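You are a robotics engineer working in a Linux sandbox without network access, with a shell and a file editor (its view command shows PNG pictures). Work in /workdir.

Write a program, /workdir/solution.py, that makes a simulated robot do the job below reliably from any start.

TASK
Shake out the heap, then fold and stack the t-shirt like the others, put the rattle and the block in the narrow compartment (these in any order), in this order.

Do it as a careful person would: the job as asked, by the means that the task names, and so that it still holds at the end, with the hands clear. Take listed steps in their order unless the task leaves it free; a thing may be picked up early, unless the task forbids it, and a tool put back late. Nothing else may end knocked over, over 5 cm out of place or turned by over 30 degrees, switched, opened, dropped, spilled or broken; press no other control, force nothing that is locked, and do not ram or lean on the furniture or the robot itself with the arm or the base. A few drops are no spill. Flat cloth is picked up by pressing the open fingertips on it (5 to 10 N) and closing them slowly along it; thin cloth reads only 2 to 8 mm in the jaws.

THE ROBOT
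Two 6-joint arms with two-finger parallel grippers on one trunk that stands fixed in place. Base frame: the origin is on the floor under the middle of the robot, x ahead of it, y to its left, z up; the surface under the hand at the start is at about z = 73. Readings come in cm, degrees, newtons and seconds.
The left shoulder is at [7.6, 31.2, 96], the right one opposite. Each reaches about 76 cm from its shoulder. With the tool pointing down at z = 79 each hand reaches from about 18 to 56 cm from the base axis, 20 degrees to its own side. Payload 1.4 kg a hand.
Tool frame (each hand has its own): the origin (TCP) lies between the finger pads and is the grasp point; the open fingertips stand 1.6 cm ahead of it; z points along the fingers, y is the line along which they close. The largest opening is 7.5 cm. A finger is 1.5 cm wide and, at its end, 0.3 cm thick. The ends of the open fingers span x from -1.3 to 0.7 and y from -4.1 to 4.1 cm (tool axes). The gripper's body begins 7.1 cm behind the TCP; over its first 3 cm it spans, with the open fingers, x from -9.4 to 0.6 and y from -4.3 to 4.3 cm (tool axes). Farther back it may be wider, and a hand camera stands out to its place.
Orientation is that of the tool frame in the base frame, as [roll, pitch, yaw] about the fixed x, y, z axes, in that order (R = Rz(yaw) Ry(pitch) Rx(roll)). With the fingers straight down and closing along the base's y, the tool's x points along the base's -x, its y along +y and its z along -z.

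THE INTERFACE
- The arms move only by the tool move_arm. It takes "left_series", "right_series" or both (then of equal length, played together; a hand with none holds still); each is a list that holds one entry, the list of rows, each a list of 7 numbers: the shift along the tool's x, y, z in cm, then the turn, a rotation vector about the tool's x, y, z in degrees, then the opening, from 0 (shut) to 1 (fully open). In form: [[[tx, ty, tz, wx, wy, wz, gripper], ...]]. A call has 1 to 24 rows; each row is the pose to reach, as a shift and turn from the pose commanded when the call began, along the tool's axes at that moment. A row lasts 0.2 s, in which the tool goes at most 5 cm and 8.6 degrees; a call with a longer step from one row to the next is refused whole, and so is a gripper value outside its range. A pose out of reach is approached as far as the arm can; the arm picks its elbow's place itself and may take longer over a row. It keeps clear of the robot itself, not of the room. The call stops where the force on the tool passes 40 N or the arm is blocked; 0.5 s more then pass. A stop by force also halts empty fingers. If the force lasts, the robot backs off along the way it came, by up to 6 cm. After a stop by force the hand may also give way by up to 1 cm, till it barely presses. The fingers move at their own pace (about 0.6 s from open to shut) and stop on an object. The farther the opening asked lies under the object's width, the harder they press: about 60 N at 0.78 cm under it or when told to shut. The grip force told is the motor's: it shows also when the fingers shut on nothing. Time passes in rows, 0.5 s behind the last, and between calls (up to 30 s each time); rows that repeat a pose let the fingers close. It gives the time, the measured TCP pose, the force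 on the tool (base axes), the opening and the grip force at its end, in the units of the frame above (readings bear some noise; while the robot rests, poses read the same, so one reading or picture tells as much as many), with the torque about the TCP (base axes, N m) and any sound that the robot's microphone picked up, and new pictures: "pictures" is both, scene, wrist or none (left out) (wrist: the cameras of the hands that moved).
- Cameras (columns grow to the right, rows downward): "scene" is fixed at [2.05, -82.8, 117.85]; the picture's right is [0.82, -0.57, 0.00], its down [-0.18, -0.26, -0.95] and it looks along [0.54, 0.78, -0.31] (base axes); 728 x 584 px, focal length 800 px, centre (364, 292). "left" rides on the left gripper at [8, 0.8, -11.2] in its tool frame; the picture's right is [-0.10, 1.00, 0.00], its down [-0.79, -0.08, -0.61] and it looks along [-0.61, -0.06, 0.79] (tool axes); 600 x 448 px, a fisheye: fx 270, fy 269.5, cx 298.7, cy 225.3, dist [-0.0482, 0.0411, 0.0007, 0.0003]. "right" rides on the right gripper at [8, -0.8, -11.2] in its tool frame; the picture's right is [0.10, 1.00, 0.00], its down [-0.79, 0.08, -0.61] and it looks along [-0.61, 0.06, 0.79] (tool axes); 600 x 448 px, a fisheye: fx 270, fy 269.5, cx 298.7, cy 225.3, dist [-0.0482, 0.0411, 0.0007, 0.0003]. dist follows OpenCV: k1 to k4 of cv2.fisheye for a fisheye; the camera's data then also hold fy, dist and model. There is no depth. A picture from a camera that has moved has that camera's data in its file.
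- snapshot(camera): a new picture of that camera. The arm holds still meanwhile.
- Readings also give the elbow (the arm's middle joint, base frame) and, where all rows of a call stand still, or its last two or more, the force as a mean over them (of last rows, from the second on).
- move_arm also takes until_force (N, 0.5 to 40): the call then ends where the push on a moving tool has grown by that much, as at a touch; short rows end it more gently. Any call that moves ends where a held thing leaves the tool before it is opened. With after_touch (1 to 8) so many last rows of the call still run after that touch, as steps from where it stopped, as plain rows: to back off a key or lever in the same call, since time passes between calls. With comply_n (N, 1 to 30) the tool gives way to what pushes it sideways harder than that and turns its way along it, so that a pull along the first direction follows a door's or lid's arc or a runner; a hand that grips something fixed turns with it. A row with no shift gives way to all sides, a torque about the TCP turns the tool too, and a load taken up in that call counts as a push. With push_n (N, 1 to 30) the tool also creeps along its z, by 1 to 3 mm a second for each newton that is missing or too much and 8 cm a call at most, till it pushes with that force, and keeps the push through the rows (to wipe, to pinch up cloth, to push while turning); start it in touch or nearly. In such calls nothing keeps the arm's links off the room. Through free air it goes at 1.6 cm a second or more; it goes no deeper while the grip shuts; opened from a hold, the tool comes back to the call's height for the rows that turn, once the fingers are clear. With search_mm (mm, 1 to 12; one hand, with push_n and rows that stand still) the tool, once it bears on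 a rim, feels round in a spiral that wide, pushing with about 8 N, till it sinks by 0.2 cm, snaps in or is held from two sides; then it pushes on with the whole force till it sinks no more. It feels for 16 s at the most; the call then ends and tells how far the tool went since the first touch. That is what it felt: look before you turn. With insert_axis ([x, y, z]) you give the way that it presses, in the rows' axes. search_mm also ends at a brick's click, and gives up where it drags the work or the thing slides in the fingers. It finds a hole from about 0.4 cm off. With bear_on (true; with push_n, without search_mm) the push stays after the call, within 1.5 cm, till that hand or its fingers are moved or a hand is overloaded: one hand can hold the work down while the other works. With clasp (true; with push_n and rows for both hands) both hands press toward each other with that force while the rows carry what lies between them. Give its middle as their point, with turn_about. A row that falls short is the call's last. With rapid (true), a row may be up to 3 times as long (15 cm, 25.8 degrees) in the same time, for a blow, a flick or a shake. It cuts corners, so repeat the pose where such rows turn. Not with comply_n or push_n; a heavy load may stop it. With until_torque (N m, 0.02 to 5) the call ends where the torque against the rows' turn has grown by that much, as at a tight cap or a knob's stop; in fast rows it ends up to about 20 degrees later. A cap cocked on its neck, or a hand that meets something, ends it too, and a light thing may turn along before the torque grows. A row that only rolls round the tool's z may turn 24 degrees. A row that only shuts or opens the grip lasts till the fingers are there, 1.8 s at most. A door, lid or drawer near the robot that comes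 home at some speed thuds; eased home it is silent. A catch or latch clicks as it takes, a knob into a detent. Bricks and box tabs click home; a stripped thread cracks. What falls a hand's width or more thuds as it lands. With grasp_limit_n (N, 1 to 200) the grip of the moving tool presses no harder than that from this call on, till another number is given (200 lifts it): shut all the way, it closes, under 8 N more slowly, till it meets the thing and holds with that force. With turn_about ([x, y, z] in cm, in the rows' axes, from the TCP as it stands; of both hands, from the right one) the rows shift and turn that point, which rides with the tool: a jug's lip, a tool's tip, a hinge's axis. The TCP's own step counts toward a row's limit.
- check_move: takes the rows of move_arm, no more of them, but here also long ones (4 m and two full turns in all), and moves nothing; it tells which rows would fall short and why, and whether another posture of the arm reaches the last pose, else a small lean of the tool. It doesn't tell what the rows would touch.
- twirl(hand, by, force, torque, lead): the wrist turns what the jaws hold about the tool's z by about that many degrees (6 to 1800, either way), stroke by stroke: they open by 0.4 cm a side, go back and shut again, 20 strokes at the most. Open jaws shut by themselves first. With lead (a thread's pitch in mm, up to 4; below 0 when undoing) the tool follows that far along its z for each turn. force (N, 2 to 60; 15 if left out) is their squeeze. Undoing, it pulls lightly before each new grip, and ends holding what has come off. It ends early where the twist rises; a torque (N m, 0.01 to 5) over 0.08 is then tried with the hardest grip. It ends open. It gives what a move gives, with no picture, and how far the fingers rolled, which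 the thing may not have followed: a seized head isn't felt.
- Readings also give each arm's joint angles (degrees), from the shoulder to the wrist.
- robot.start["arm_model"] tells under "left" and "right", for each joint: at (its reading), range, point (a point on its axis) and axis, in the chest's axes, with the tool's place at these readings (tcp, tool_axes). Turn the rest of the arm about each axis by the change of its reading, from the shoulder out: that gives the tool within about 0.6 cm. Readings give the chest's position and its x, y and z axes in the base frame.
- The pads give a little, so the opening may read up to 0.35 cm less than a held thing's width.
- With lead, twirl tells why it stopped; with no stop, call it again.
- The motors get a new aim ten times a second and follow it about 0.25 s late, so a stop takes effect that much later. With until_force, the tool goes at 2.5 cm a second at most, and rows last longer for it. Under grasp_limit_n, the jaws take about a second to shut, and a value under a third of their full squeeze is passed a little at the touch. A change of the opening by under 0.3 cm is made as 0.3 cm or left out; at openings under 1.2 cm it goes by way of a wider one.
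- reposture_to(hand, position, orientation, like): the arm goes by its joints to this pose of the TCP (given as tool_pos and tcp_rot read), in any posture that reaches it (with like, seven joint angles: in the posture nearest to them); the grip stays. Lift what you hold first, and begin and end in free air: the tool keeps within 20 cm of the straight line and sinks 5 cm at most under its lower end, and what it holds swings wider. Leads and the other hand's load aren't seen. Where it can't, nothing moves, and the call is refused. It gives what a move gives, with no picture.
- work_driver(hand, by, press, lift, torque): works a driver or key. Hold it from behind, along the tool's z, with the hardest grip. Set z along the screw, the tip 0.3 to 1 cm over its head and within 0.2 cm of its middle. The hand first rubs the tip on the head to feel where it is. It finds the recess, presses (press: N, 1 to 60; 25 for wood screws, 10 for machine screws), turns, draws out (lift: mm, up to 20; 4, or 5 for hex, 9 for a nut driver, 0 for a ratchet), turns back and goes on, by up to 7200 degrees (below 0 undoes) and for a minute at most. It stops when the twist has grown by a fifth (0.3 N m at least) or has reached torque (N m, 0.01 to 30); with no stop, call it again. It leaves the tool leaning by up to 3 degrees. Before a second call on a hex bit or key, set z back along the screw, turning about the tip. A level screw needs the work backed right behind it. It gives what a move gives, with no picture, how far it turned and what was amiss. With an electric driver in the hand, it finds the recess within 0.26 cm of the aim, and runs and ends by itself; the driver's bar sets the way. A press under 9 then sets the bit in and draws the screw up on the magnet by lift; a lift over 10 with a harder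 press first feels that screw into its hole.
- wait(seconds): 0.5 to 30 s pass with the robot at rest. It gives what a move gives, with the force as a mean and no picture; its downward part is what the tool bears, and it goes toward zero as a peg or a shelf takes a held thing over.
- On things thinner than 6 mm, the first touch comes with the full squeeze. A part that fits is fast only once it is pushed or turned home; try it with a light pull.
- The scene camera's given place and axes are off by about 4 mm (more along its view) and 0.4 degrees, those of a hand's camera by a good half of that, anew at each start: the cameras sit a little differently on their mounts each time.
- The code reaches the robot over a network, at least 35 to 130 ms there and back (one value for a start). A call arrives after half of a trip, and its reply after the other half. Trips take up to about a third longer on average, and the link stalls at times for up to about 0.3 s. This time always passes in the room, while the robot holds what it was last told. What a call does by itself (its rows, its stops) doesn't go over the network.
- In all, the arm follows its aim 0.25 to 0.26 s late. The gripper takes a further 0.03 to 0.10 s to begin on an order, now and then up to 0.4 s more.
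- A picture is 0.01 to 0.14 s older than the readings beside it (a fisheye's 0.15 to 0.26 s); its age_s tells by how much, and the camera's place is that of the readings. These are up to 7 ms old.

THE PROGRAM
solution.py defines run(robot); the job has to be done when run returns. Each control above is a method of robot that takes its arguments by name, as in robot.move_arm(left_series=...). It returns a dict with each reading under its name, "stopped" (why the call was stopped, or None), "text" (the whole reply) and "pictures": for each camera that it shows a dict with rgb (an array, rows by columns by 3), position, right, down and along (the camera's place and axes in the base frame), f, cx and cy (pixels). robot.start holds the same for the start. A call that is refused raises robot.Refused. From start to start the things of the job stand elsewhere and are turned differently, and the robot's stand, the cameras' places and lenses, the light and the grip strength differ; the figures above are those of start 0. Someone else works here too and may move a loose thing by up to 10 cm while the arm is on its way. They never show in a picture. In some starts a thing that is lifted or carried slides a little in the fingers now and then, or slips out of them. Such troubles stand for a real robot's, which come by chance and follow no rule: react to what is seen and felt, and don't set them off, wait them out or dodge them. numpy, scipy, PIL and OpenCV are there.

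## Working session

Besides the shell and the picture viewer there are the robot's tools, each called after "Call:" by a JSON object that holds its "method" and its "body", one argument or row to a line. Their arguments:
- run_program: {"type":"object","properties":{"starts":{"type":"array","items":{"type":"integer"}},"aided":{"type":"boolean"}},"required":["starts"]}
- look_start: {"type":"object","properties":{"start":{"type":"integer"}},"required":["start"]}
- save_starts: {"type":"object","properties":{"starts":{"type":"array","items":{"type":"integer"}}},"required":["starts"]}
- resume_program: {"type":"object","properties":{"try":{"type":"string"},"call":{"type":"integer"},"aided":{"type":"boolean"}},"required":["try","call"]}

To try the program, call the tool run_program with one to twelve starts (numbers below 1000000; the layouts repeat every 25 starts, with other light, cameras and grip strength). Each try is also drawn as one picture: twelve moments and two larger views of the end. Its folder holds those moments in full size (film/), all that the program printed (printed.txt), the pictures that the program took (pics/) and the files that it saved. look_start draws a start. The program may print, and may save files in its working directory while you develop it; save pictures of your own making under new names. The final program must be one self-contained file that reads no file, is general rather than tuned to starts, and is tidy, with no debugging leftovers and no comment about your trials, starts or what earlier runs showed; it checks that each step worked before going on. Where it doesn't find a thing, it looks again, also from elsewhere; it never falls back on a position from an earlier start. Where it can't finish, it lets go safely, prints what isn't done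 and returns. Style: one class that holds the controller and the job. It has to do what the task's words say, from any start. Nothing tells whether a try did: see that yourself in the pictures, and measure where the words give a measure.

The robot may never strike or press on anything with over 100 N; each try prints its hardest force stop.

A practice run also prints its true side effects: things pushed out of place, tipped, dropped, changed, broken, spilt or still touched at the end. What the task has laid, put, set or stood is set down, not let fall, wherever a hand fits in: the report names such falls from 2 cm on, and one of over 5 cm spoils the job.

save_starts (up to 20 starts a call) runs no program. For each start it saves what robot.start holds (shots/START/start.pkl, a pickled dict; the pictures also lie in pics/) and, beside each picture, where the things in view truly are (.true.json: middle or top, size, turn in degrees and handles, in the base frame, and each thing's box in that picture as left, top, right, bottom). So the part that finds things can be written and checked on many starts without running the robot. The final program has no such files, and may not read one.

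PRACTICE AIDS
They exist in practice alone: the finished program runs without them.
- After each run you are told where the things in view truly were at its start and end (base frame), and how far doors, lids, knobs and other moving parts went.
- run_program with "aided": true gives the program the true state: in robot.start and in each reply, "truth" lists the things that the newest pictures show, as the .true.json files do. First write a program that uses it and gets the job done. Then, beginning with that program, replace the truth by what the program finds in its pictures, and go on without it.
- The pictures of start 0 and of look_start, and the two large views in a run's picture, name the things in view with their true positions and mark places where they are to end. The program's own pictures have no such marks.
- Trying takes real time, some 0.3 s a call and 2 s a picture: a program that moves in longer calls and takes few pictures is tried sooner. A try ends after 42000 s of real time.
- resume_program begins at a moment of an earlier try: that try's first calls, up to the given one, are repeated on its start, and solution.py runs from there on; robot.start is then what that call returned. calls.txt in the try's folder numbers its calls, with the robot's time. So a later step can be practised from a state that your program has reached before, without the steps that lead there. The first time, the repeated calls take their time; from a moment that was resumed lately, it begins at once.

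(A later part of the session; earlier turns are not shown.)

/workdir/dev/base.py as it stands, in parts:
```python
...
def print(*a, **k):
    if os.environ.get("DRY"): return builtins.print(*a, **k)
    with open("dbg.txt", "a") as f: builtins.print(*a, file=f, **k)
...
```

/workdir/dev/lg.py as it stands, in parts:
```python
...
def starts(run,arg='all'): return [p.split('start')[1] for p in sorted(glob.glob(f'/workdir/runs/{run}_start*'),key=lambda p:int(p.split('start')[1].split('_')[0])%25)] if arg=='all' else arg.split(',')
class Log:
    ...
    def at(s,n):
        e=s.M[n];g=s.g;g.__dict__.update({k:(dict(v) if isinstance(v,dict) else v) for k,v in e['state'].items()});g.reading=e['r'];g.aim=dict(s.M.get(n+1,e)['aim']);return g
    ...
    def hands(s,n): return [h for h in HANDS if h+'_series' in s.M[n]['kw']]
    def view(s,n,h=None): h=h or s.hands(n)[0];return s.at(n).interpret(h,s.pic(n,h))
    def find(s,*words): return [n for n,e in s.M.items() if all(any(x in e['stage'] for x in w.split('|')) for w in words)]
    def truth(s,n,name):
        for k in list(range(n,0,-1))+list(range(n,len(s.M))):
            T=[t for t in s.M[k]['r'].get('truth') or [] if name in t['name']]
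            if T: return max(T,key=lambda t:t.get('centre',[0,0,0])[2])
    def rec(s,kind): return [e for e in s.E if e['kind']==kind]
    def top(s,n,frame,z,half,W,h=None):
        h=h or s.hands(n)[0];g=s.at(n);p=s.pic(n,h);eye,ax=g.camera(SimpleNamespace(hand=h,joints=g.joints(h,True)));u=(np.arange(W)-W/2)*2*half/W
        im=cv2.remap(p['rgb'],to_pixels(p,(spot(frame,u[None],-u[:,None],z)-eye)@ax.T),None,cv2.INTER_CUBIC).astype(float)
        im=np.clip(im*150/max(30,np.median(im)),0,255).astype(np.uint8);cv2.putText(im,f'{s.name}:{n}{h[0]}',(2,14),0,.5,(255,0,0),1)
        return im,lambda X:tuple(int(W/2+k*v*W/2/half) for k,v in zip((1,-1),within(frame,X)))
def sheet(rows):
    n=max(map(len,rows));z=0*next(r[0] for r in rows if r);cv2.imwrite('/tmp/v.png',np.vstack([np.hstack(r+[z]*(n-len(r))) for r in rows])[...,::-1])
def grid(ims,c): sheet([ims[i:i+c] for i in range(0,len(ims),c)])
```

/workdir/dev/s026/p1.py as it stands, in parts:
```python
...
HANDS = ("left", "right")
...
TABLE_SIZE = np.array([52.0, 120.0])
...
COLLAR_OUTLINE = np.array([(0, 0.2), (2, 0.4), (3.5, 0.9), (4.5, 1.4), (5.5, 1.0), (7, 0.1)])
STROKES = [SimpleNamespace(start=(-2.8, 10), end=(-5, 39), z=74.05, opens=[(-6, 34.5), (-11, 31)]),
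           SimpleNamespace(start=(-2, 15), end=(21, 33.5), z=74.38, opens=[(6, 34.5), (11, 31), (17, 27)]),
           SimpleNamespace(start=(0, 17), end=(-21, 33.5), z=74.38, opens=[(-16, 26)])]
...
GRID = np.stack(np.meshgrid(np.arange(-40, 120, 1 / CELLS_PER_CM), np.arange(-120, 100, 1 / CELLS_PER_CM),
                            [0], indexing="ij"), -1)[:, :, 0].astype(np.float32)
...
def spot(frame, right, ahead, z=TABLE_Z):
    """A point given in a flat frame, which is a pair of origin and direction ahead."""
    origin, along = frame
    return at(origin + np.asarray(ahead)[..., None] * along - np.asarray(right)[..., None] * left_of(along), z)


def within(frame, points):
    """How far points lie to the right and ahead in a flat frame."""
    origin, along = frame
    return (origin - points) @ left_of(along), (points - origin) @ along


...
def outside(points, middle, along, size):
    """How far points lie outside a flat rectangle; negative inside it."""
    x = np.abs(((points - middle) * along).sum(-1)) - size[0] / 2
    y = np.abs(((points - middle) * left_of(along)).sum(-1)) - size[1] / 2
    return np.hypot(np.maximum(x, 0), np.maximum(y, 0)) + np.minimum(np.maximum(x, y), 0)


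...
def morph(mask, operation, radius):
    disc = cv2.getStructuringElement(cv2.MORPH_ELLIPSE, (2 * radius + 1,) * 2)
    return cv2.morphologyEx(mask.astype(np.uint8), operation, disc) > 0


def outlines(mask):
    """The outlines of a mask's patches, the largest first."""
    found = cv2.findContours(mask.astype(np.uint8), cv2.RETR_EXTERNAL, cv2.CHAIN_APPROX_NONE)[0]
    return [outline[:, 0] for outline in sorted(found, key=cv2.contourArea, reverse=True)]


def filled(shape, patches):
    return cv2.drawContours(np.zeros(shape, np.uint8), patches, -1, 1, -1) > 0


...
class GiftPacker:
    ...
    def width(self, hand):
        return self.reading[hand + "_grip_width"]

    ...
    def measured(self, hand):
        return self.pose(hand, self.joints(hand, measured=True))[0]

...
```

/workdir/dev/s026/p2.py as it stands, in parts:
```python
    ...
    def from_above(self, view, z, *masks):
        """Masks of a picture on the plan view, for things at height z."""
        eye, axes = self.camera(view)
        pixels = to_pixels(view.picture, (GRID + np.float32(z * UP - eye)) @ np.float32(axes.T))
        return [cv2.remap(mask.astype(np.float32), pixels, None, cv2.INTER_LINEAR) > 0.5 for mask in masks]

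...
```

View /tmp/v.png

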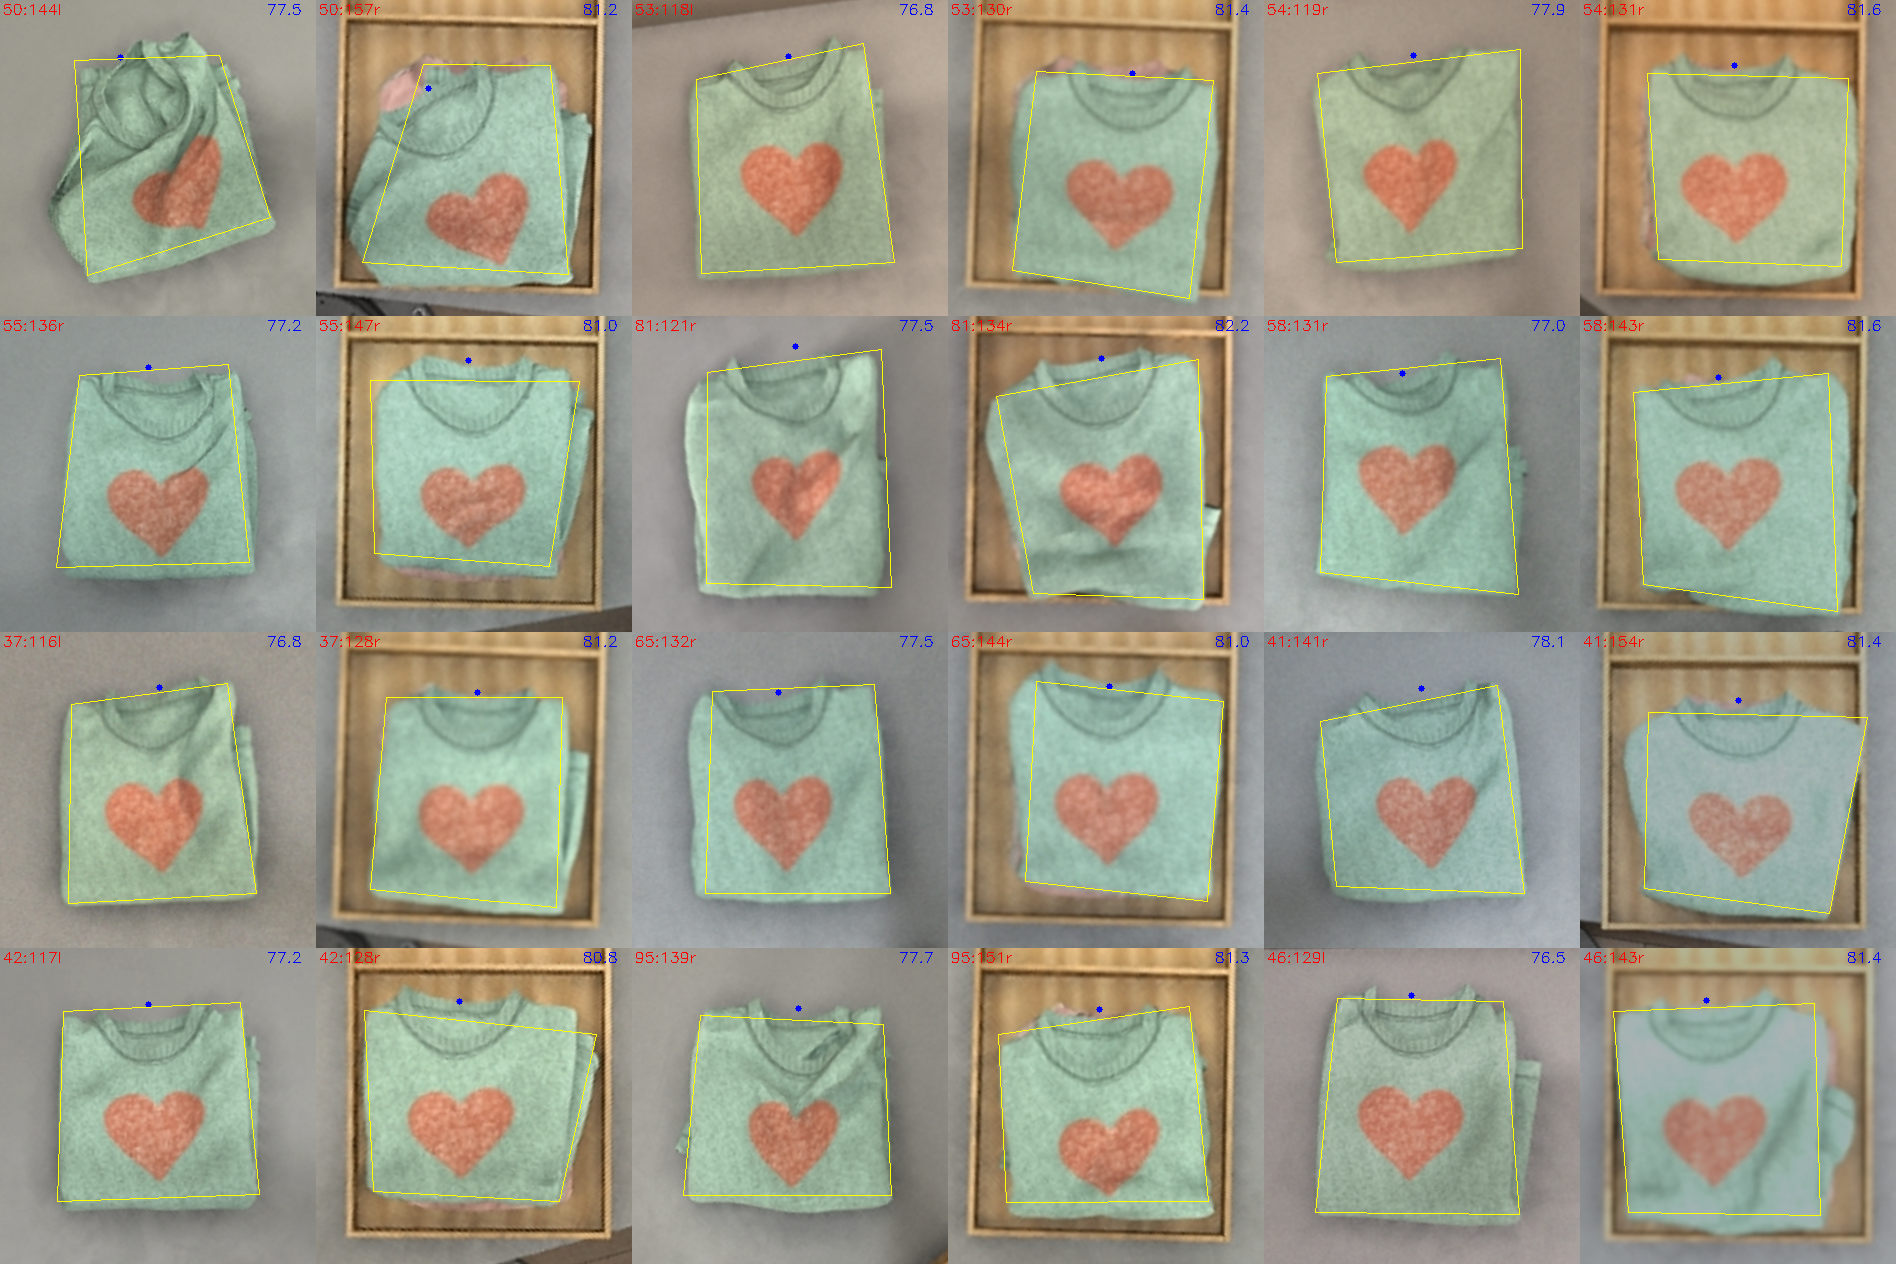

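```bash
cd /workdir/dev; cat fv.py; python3 fv.py 026 50,81,53,58
```

```text
"""fv.py RUN starts: laid shirt, then the views of the fold stage, bundle and stack"""
from lg import *
rows=[];N=10;W=170
for s in starts(*sys.argv[1:3]):
    L=Log(sys.argv[1],s);sh=L.rec('plan_shirt')[0]['out'];row=[];st=L.find('stack');u=lambda a:[n for n in a if n+1 not in a]
    f=u(L.find('look','fold_sides'));f=f if len(f)<=7 else f[:6]+f[-1:]
    ns=L.find('look','smooth')[:1]+f+[0]*(7-len(f))+L.find('look','see_bundle')[:1]+[n for n in L.find('look','find_tray') if st and n>st[-1]][:1];al=L.find('look')+[9999]
    for n in ns:
        if not n: row.append(np.zeros((W,W,3),np.uint8));continue
        S=L.M[n]['stage'];fr,z,half=(spot(sh,0,19),sh[1]),73.7,25
        if 'see_bundle' in S: fr,z,half=(spot(sh,0,10),-sh[1]),74.5,16
        if 'find_tray' in S: t=L.M[n+1]['state']['tray'];fr,z,half=(spot(t,0,PILE_IN_TRAY),t[1]),78.8,16
        im,px=L.top(n,fr,z,half,W);m=min(k for k in al if k>n)
        if 'find_tray' in S: cv2.polylines(im,[np.array([px(p) for p in corners(*fr,PILE_SIZE)])],True,(255,255,0),1)
        for k in L.find('lower'):
            if n<k<m:
                g=L.at(k)
                for h in L.hands(k): p,R=g.pose(h,g.joints(h,True));y=R[:,1]*g.width(h)/2;cv2.line(im,px(p-y),px(p+y),(255,0,0) if h=='right' else (0,0,255),1)
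        row.append(im)
    rows.append(row)
sheet(rows)
```

View /tmp/v.png

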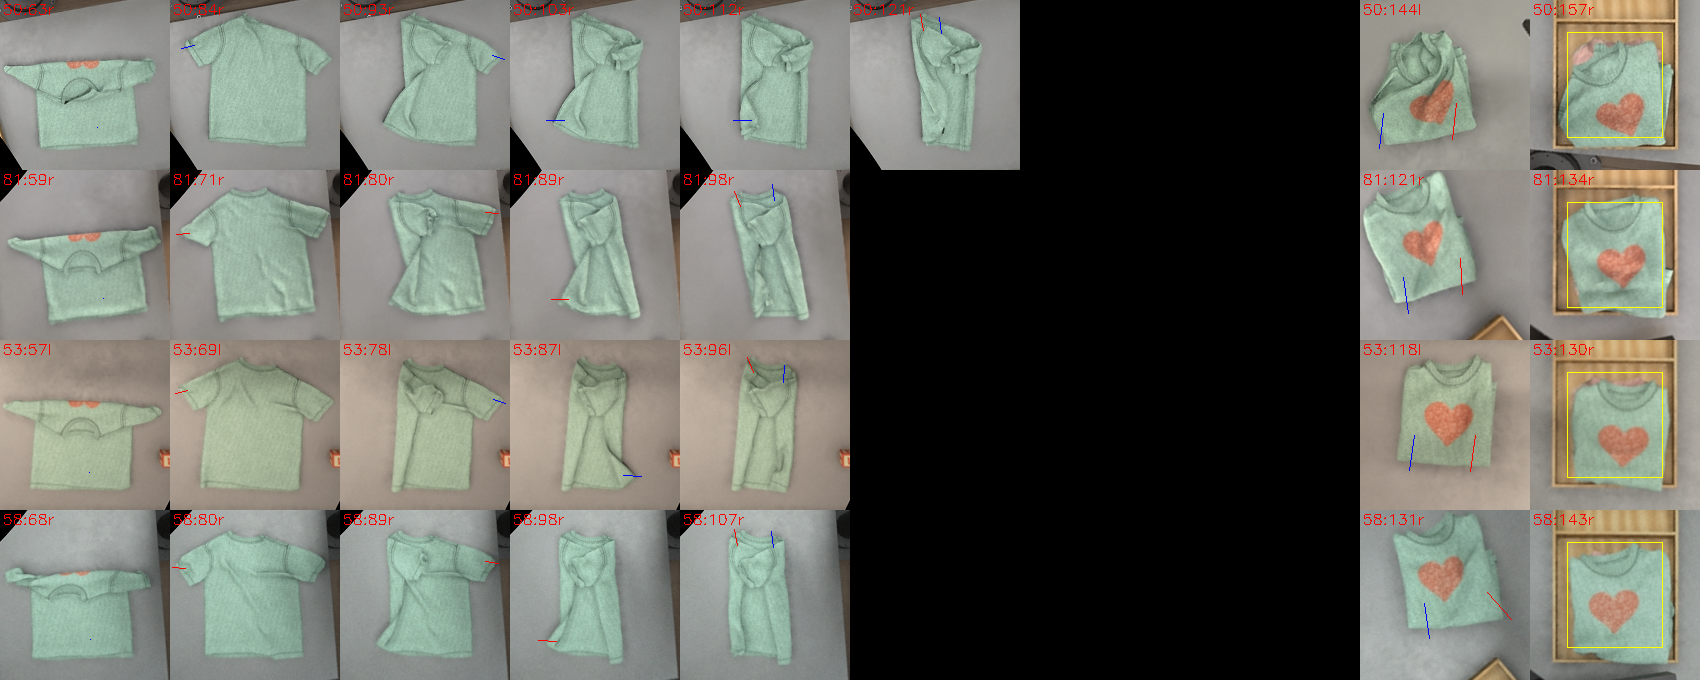

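```bash
cd /workdir/dev; cat lg.py; cat pk.py; cat ../runs/026_start50/printed.txt | tail; python3 - <<'E'
from lg import *
L=Log('026',50)
F=L.rec('face_collar')
print([ (e['n']) for e in F])
sh=L.rec('align')[-1]['out']
for n in range(84,122):
    if n in L.M:
        g=L.at(n);hs=L.hands(n)
        print(n,L.M[n]['stage'][-3:],[(h,np.round(within(sh,g.measured(h)),1),round(g.measured(h)[2],1),g.width(h)) for h in hs])
E
```

```text
import sys,pickle,glob,os
exec(compile(''.join(open(f'/workdir/dev/s/p{i}.py').read() for i in (1,2,3)),'sol','exec'))
np.set_printoptions(precision=1,suppress=True,linewidth=220,legacy='1.25')
def starts(run,arg='all'): return [p.split('start')[1] for p in sorted(glob.glob(f'/workdir/runs/{run}_start*'),key=lambda p:int(p.split('start')[1].split('_')[0])%25)] if arg=='all' else arg.split(',')
class Log:
    def __init__(s,run,start):
        s.E=[];f=open(f'/workdir/runs/{run}_start{start}/log2.pkl','rb');s.name=start
        try:
            while 1: s.E.append(pickle.load(f))
        except Exception: pass
        s.M={e['n']:e for e in s.E if e['kind']=='move'};s.g=GiftPacker(SimpleNamespace(start=s.E[0]['r'],Refused=KeyError))
    def at(s,n):
        e=s.M[n];g=s.g;g.__dict__.update({k:(dict(v) if isinstance(v,dict) else v) for k,v in e['state'].items()});g.reading=e['r'];g.aim=dict(s.M.get(n+1,e)['aim']);return g
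    def pic(s,n,c): p=s.M[n]['r']['pictures'][c];return dict(p,rgb=cv2.imdecode(p['rgb'],1))
    def hands(s,n): return [h for h in HANDS if h+'_series' in s.M[n]['kw']]
    def view(s,n,h=None): h=h or s.hands(n)[0];return s.at(n).interpret(h,s.pic(n,h))
    def find(s,*words): return [n for n,e in s.M.items() if all(any(x in e['stage'] for x in w.split('|')) for w in words)]
    def truth(s,n,name):
        for k in list(range(n,0,-1))+list(range(n,len(s.M))):
            T=[t for t in s.M[k]['r'].get('truth') or [] if name in t['name']]
            if T: return max(T,key=lambda t:t.get('centre',[0,0,0])[2])
    def rec(s,kind): return [e for e in s.E if e['kind']==kind]
    def top(s,n,frame,z,half,W,h=None):
        h=h or s.hands(n)[0];g=s.at(n);p=s.pic(n,h);eye,ax=g.camera(SimpleNamespace(hand=h,joints=g.joints(h,True)));u=(np.arange(W)-W/2)*2*half/W
        im=cv2.remap(p['rgb'],to_pixels(p,(spot(frame,u[None],-u[:,None],z)-eye)@ax.T),None,cv2.INTER_CUBIC).astype(float)
        im=np.clip(im*150/max(30,np.median(im)),0,255).astype(np.uint8);cv2.putText(im,f'{s.name}:{n}{h[0]}',(2,14),0,.5,(255,0,0),1)
        return im,lambda X:tuple(int(W/2+k*v*W/2/half) for k,v in zip((1,-1),within(frame,X)))
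def sheet(rows):
    n=max(map(len,rows));z=0*next(r[0] for r in rows if r);cv2.imwrite('/tmp/v.png',np.vstack([np.hstack(r+[z]*(n-len(r))) for r in rows])[...,::-1])
def grid(ims,c): sheet([ims[i:i+c] for i in range(0,len(ims),c)])
"""pk.py RUN cols start:n:cam[:f] ..."""
from lg import *
cols=int(sys.argv[2]);W=min(728,1920//cols);H=int(W*.77);ims=[];C={}
for a in sys.argv[3:]:
    s,i,c=a.split(':')[:3]
    if s not in C: C={s:Log(sys.argv[1],s)}
    try: im=C[s].pic(int(i),dict(l='left',r='right',s='scene')[c])['rgb']
    except Exception: im=np.zeros((400,600,3),np.uint8)
    if c!='s' and a.count(':')==2: im=im[:310,100:500]
    im=cv2.resize(im,(W,H),interpolation=cv2.INTER_AREA if im.shape[1]>W else cv2.INTER_CUBIC);cv2.putText(im,a,(4,16),0,.55,(255,0,0),2);ims.append(im)
grid(ims,cols)
pack_toys: a move was stopped: stopped in row 4 (left hand): the held thing left the tool; the commanded pose is now the measured one
[84, 93]
84 ['see_cloth', 'view_of', 'look'] [('right', array([-7.5, 28.9]), 115.5, 0.0)]
85 ['pinch', 'reach', 'travel'] [('left', array([-20.9,  28.2]), 80.5, 3.8), ('right', array([-53.7,  31.9]), 102.9, 0.0)]
86 ['fold_edge', 'pinch', 'lower'] [('left', array([-20.7,  28.3]), 73.2, 3.8)]
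87 ['fold_edge', 'pinch', 'jaws'] [('left', array([-20.3,  28.4]), 73.1, 0.2)]
88 ['fold_sleeve', 'fold_edge', 'turn_over'] [('left', array([ 3.4, 30.2]), 75.1, 0.16)]
89 ['fold_edge', 'release', 'jaws'] [('left', array([ 3.4, 30.3]), 75.1, 2.28)]
90 ['fold_sleeve', 'fold_edge', 'release'] [('left', array([ 7.5, 30.6]), 84.8, 2.28)]
91 ['release', 'shake_off', 'jaws'] [('left', array([ 7.5, 30.6]), 84.9, 0.0)]
92 ['view_of', 'reach', 'travel'] [('left', array([23.9, 44.7]), 102.9, 0.0), ('right', array([-7.4, 28.9]), 115.4, 0.0)]
93 ['see_cloth', 'view_of', 'look'] [('right', array([-7.4, 28.9]), 115.3, 0.0)]
94 ['pinch', 'reach', 'travel'] [('left', array([20.5, 25.3]), 80.7, 3.8), ('right', array([-53.8,  31.9]), 103.0, 0.0)]
95 ['pinch', 'reach', 'travel'] [('left', array([20.6, 25.3]), 80.7, 3.8), ('right', array([-53.5,  31.1]), 102.9, 0.0)]
96 ['fold_edge', 'pinch', 'lower'] [('left', array([20.6, 25.4]), 73.0, 3.8)]
97 ['fold_edge', 'pinch', 'jaws'] [('left', array([19.9, 25.6]), 73.0, 0.24)]
98 ['fold_sleeve', 'fold_edge', 'turn_over'] [('left', array([ 2.5, 28.5]), 75.7, 0.2)]
99 ['fold_edge', 'release', 'jaws'] [('left', array([ 2.6, 28.4]), 75.7, 2.2)]
100 ['fold_sleeve', 'fold_edge', 'release'] [('left', array([-1.2, 29. ]), 85.4, 2.2)]
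101 ['release', 'shake_off', 'jaws'] [('left', array([-1.3, 29.1]), 85.5, 0.0)]
102 ['view_of', 'reach', 'travel'] [('left', array([24.3, 44.6]), 103.0, 0.0), ('right', array([-7.3, 27.8]), 115.6, 0.0)]
103 ['see_cloth', 'view_of', 'look'] [('right', array([-7.3, 27.8]), 115.5, 0.0)]
104 ['pinch', 'reach', 'travel'] [('left', array([-12.7,   7.1]), 80.5, 5.28), ('right', array([-53.4,  30.9]), 103.1, 0.0)]
105 ['fold_edge', 'pinch', 'lower'] [('left', array([-12.7,   6.7]), 73.4, 5.28)]
106 ['fold_edge', 'pinch', 'jaws'] [('left', array([-12.6,   6.6]), 73.3, 0.24)]
107 ['fold_hem', 'fold_edge', 'turn_over'] [('left', array([-3.1,  7. ]), 74.7, 0.24)]
108 ['fold_edge', 'release', 'jaws'] [('left', array([-3.2,  7. ]), 74.7, 2.24)]
109 ['fold_hem', 'fold_edge', 'release'] [('left', array([0.5, 7.1]), 83.9, 2.24)]
110 ['release', 'shake_off', 'jaws'] [('left', array([0.4, 7.2]), 83.9, 0.0)]
111 ['view_of', 'reach', 'travel'] [('left', array([24.1, 44.5]), 103.1, 0.0), ('right', array([-7.2, 27.9]), 115.3, 0.0)]
112 ['see_cloth', 'view_of', 'look'] [('right', array([-7.2, 27.8]), 115.3, 0.0)]
113 ['pinch', 'reach', 'travel'] [('left', array([-7.6,  6.9]), 80.5, 5.28), ('right', array([-53.5,  31. ]), 102.9, 0.0)]
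114 ['fold_edge', 'pinch', 'lower'] [('left', array([-7.6,  6.7]), 73.5, 5.28)]
115 ['fold_edge', 'pinch', 'jaws'] [('left', array([-7.7,  6.4]), 73.4, 0.4)]
116 ['fold_hem', 'fold_edge', 'turn_over'] [('left', array([-0.5,  6.9]), 74.6, 0.36)]
117 ['fold_edge', 'release', 'jaws'] [('left', array([-0.5,  6.9]), 74.6, 2.28)]
118 ['fold_hem', 'fold_edge', 'release'] [('left', array([3.2, 7.3]), 83.7, 2.28)]
119 ['release', 'shake_off', 'jaws'] [('left', array([3. , 7.3]), 83.7, 0.0)]
120 ['view_of', 'reach', 'travel'] [('left', array([24. , 44.6]), 102.9, 0.0), ('right', array([-7.3, 27.9]), 115.6, 0.0)]
121 ['see_cloth', 'view_of', 'look'] [('right', array([-7.3, 28. ]), 115.6, 0.0)]
```

```bash
cd /workdir/dev; cat > t13.py <<'E'
"""t13.py RUN starts: looks before sleeve folds with collar estimate and truth"""
from lg import *
ims=[]
for s in starts(*sys.argv[1:3]):
    L=Log(sys.argv[1],s);sh=L.rec('align')[-1]['out'];o=s
    F=L.rec('face_collar')
    for e in F:
        fr=e['out'];T=L.truth(e['n'],'green')
        est=within(sh,spot(fr,0,36))[0]
        o+=f" | n{e['n']} est {est:+.1f} true {np.array(within(sh,np.array(T['neck'])))}"
    u=lambda a:[n for n in a if n+1 not in a]
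    for n in u(L.find('look','fold_sides'))[1:3]:
        im,px=L.top(n,(spot(sh,0,28),sh[1]),73.8,16,236);T=L.truth(n,'green')
        cv2.circle(im,px(np.array(T['neck'])),3,(0,0,255),-1)
        for e in F:
            if e['n']==n: cv2.circle(im,px(spot(e['out'],0,36)),3,(255,0,0),-1)
        ims.append(im)
    print(o)
grid(ims,8)
E
python3 t13.py 026 all
```

```text
50 | n84 est +1.2 true [-0.3 36.6] | n93 est +2.0 true [-0.3 36.7]
53 | n69 est -0.7 true [-1.1 35.8] | n78 est -1.2 true [-1.6 35.5]
54 | n62 est -1.7 true [-2.1 35.9] | n71 est -1.7 true [-2.2 35.8]
55 | n78 est -0.2 true [-0.  35.2] | n87 est -1.2 true [-0.7 35.1]
81 | n71 est -1.0 true [-1.3 37. ] | n80 est -2.5 true [-2.9 36.6]
58 | n80 est -1.0 true [-1.3 35. ] | n89 est -1.2 true [-1.4 34.9]
37 | n58 est -0.7 true [-1.2 36. ] | n67 est -1.5 true [-1.9 35.7]
65 | n72 est -1.2 true [-0.7 35.8] | n81 est -1.7 true [-1.4 35.5]
41 | n78 est -0.5 true [-0.5 35.7] | n87 est -1.5 true [-1.2 35.7]
42 | n62 est -1.7 true [-1.5 34.2] | n71 est -1.7 true [-1.6 34.4]
95 | n80 est -0.5 true [-0.7 35.7] | n89 est -1.2 true [-1.7 35.4]
46 | n76 est -1.2 true [-0.9 36.5] | n85 est -2.0 true [-1.7 36.3]
```

View /tmp/v.png

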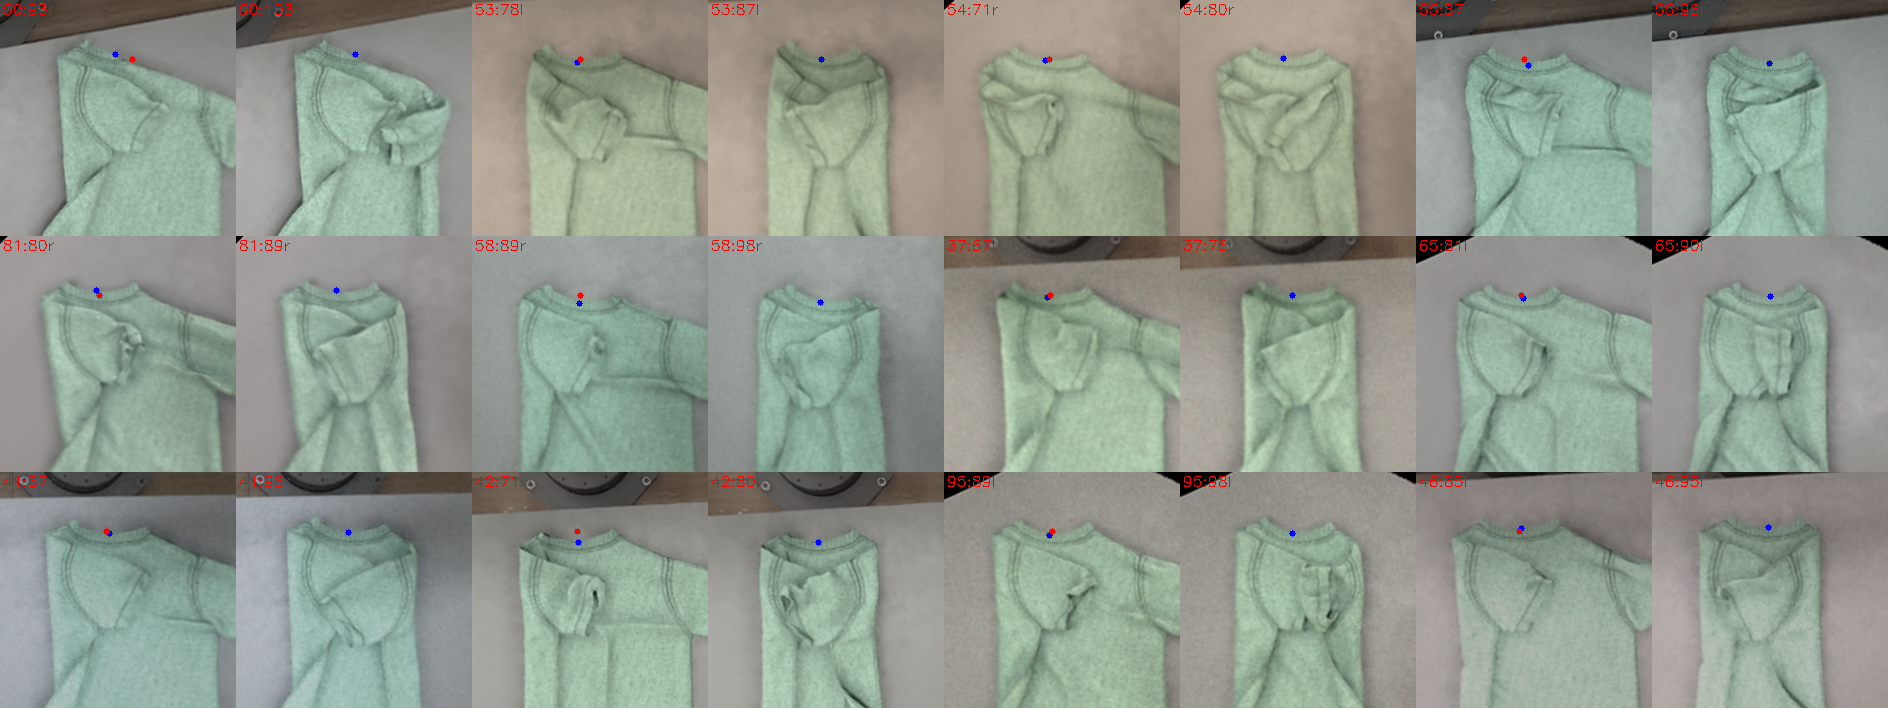

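```bash
cd /workdir/dev; cat > t14.py <<'E'
"""t14.py run:start ...: all looks of the smoothing stage, large"""
from lg import *
rows=[]
for a in sys.argv[1:]:
    r,s=a.split(':');L=Log(r,s);u=lambda a:[n for n in a if n+1 not in a];row=[]
    for n in u(L.find('look','smooth')):
        A=[e for e in L.rec('align') if e['n']<=n];sh=A[-1]['out']
        im,px=L.top(n,(spot(sh,0,20),sh[1]),73.5,26,460)
        for st in STROKES:
            for p in st.opens: cv2.circle(im,px(spot(sh,*p)),2,(255,0,0),-1)
        row.append(im)
    rows.append(row[:4])
sheet(rows)
E
python3 t14.py 026:50 025:50
```

```text
(no output)
```

View /tmp/v.png

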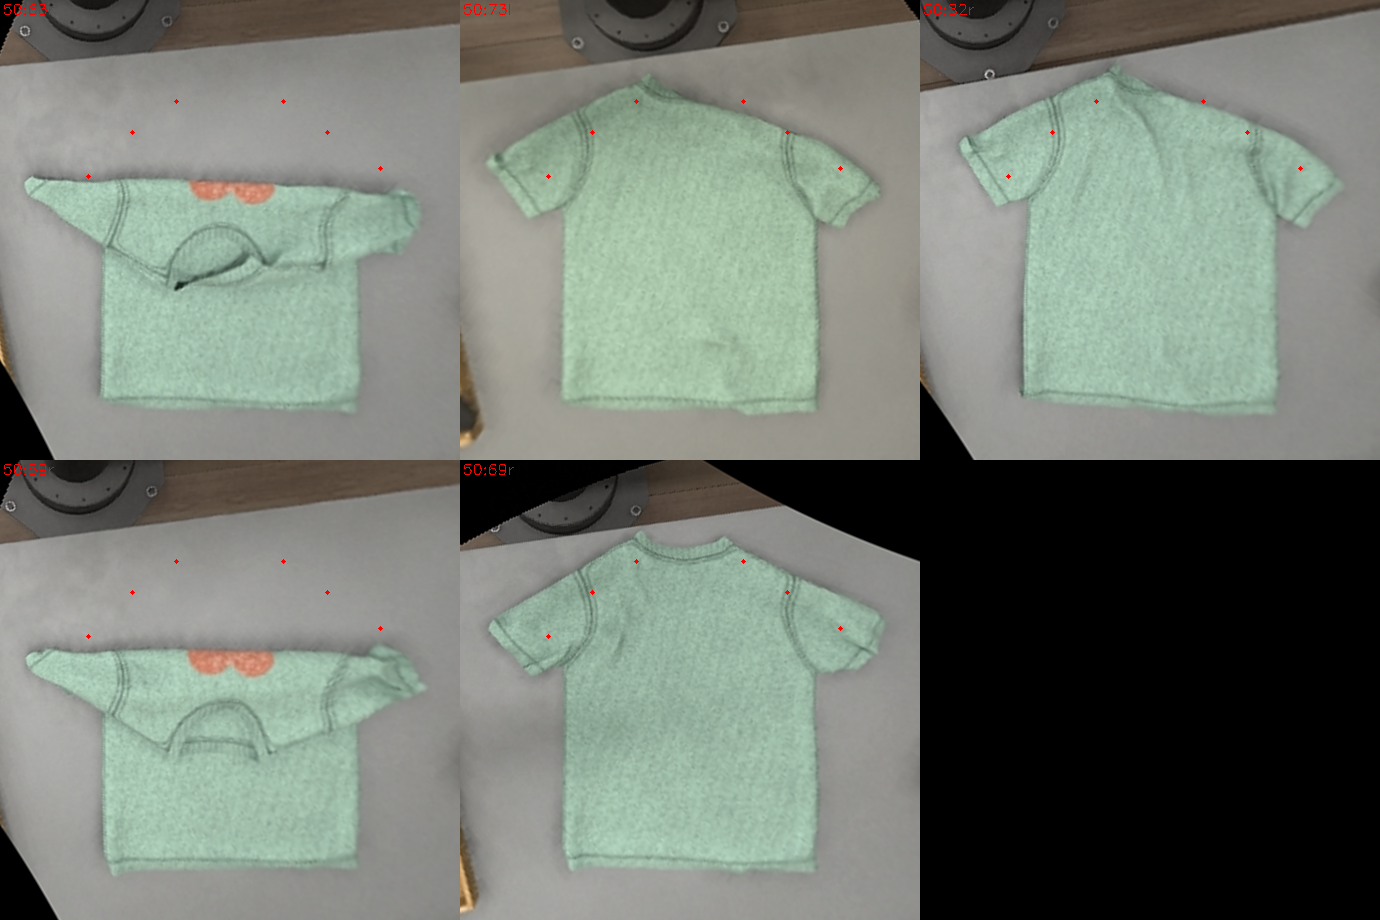

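```bash
cd /workdir/dev; cat wrap.py; cat > t15.py <<'E'
"""t15.py RUNS: collar outline fit at the first look of fold_sides"""
from lg import *
out=[]
for run in sys.argv[1].split(','):
  for s in starts(run):
    L=Log(run,s);u=lambda a:[n for n in a if n+1 not in a];ns=u(L.find('look','smooth'))
    if not ns or not L.rec('align'): continue
    n=ns[-1];sh=L.rec('align')[-1]['out'];g=L.at(n);g.glare=dict.fromkeys(HANDS,0)
    v=L.view(n);mask=g.from_above(v,73.5,v.cloth)[0]
    parts=outlines(morph(mask&(outside(GRID,*g.table,TABLE_SIZE)<2),cv2.MORPH_OPEN,1))
    if not parts: continue
    cloth=GRID[filled(mask.shape,parts[:1])].astype(float)
    x,y=within(sh,cloth);places,span=np.arange(-4,4.1,.25),np.arange(-6,6.1,.25)
    top=np.array([[np.max(y[np.abs(x-p-st)<.2],initial=0) for st in span] for p in places])
    fit=np.polyfit(span,(top-np.interp(np.abs(span),*COLLAR_OUTLINE.T)).T,1,full=True);m=fit[1]/len(span);i=m.argmin()
    m0=np.var(top-np.interp(np.abs(span),*COLLAR_OUTLINE.T),1)
    T=L.truth(n,'green');nk=np.array(within(sh,np.array(T['neck']))) if T else np.zeros(2)
    edge=outside(spot(sh,np.array([-4.5,4.5])+places[i],38),*g.table,TABLE_SIZE).max()
    out.append((m0.min(),f'{run}:{s} misfit {m[i]:.3f} slope {fit[0][0][i]:+.2f} flat {m0.min():.3f} level {fit[0][1][i]:.1f} err {places[i]-nk[0]:+.1f} {places[m0.argmin()]-nk[0]:+.1f} edge {edge:+.1f}'))
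out.sort(reverse=True)
print(len(out));print('\n'.join(o for _,o in out[:22]))
E
timeout 560 python3 t15.py 021,022,023,024,025,026
```

```text
import os, pickle, sys, time, traceback
def _stage():
    f = sys._getframe(); n = []
    while f:
        if hasattr(GiftPacker, f.f_code.co_name) and not f.f_code.co_name.startswith("_"): n.append(f.f_code.co_name)
        f = f.f_back
    return [x for x in n[::-1] if x not in ("run", "send", "drive", "trace", "attempt", "work", "stack_shirt", "spread", "fill_compartment")]
class _Spy:
    def __init__(s, robot): s.robot = robot; s.start = robot.start; s.Refused = robot.Refused; s.file = open("log2.pkl", "wb"); s.n = 0; s.t0 = time.time()
    def put(s, **e): pickle.dump(dict(e, n=s.n, stage=_stage()), s.file); s.file.flush()
    def move_arm(s, **kw):
        st = _stage(); own = "pictures" in kw
        if not own and st:
            if st[-1] in ("shake_out", "shake", "stack", "turn_over"): kw["pictures"] = "both"
            elif st[-1] == "lower" or st[-2:] in (["pinch", "jaws"], ["take_toy", "jaws"], ["carry_toy", "jaws"], ["slide_tray", "jaws"]): kw["pictures"] = "wrist"
        r = s.robot.move_arm(**kw); s.n += 1; q = {k: v for k, v in r.items() if k != "text"}; g = s.g
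        q["pictures"] = {c: dict(p, rgb=cv2.imencode(".png" if own else ".jpg", p["rgb"])[1]) for c, p in (r.get("pictures") or {}).items()}
        s.put(kind="move", kw=kw, r=q, aim=dict(g.aim), wall=time.time() - s.t0, cpu=time.process_time(),
              state=dict(table=g.table, tray=g.tray, toys=dict(g.toys), joint_error=dict(g.joint_error), root=dict(g.root), stacked=g.stacked))
        return r
def _watch(name):
    f = getattr(GiftPacker, name); static = isinstance(GiftPacker.__dict__[name], staticmethod)
    def small(x):
        if isinstance(x, np.ndarray) and x.size > 200 or isinstance(x, SimpleNamespace): return None
        return [small(y) for y in x] if isinstance(x, (tuple, list)) else x
    def _w(self, *a, **k):
        out = f(*a, **k) if static else f(self, *a, **k)
        self.robot.put(kind=name, args=small(a), out=small(out)); return out
    _w.__name__ = name; setattr(GiftPacker, name, _w)
def run(robot):
    for n in "plan_shirt face_collar align axis pinch turn_over see_pile see_tray heap_grips take_toy stack slide_tray carry_toy".split():
        if hasattr(GiftPacker, n): _watch(n)
    spy = _Spy(robot); spy.put(kind="start", r=robot.start); g = spy.g = GiftPacker(spy)
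    _variant(g, robot)
    try:
        g.work()
    except Exception:
        tb = traceback.format_exc(); spy.put(kind="error", text=tb); print("EXC", tb[-400:])
69
023:13 misfit 0.111 slope -0.39 flat 2.009 level 23.9 err -3.3 -4.1 edge -15.7
021:26 misfit 0.057 slope -0.44 flat 1.720 level 34.7 err +1.4 -2.9 edge -0.4
026:50 misfit 0.070 slope -0.41 flat 1.351 level 35.1 err +1.8 -3.7 edge -2.1
022:44 misfit 0.082 slope -0.31 flat 1.168 level 34.4 err +2.8 -3.9 edge -11.8
023:26 misfit 0.200 slope -0.35 flat 1.164 level 29.0 err +4.7 +6.2 edge -6.1
022:59 misfit 0.138 slope -0.28 flat 0.883 level 34.3 err +3.1 -3.4 edge -12.8
021:13 misfit 0.115 slope +0.25 flat 0.871 level 13.0 err +1.0 +0.3 edge -13.3
021:23 misfit 0.102 slope +0.22 flat 0.710 level 23.7 err +5.8 +5.8 edge +11.1
024:84 misfit 0.115 slope +0.21 flat 0.666 level 24.6 err -8.2 -8.5 edge -7.9
024:58 misfit 0.010 slope -0.18 flat 0.405 level 35.5 err +0.6 +0.3 edge -17.2
024:76 misfit 0.033 slope -0.16 flat 0.360 level 34.1 err +0.5 +0.7 edge +2.0
023:36 misfit 0.027 slope -0.15 flat 0.302 level 36.4 err +0.3 +0.3 edge -2.2
026:58 misfit 0.017 slope -0.14 flat 0.243 level 35.1 err +0.1 +0.6 edge -19.7
026:53 misfit 0.019 slope -0.11 flat 0.182 level 36.1 err +0.3 +0.6 edge -6.3
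025:95 misfit 0.024 slope -0.11 flat 0.165 level 36.1 err +0.2 -0.1 edge -16.2
024:60 misfit 0.039 slope -0.11 flat 0.161 level 36.8 err +0.4 -0.1 edge -15.6
021:2 misfit 0.022 slope -0.11 flat 0.159 level 36.2 err -0.2 +0.0 edge -5.6
026:54 misfit 0.016 slope -0.11 flat 0.158 level 35.7 err +0.1 -0.1 edge -17.4
023:28 misfit 0.025 slope -0.10 flat 0.149 level 35.3 err +0.2 +0.2 edge -5.8
022:38 misfit 0.012 slope +0.10 flat 0.143 level 36.2 err +0.4 +0.7 edge -12.2
022:51 misfit 0.142 slope +0.00 flat 0.142 level -0.7 err +18.2 +18.2 edge -1.5
021:21 misfit 0.022 slope -0.09 flat 0.129 level 36.2 err -0.1 +0.2 edge -5.8
```

```bash
cd /workdir/dev; sed -i 's/73.5,26,460/73.5,26,360/; s/row\[:4\]/row[:5]/' t14.py; python3 t14.py 021:26 022:44 022:59 023:26
```

```text
(no output)
```

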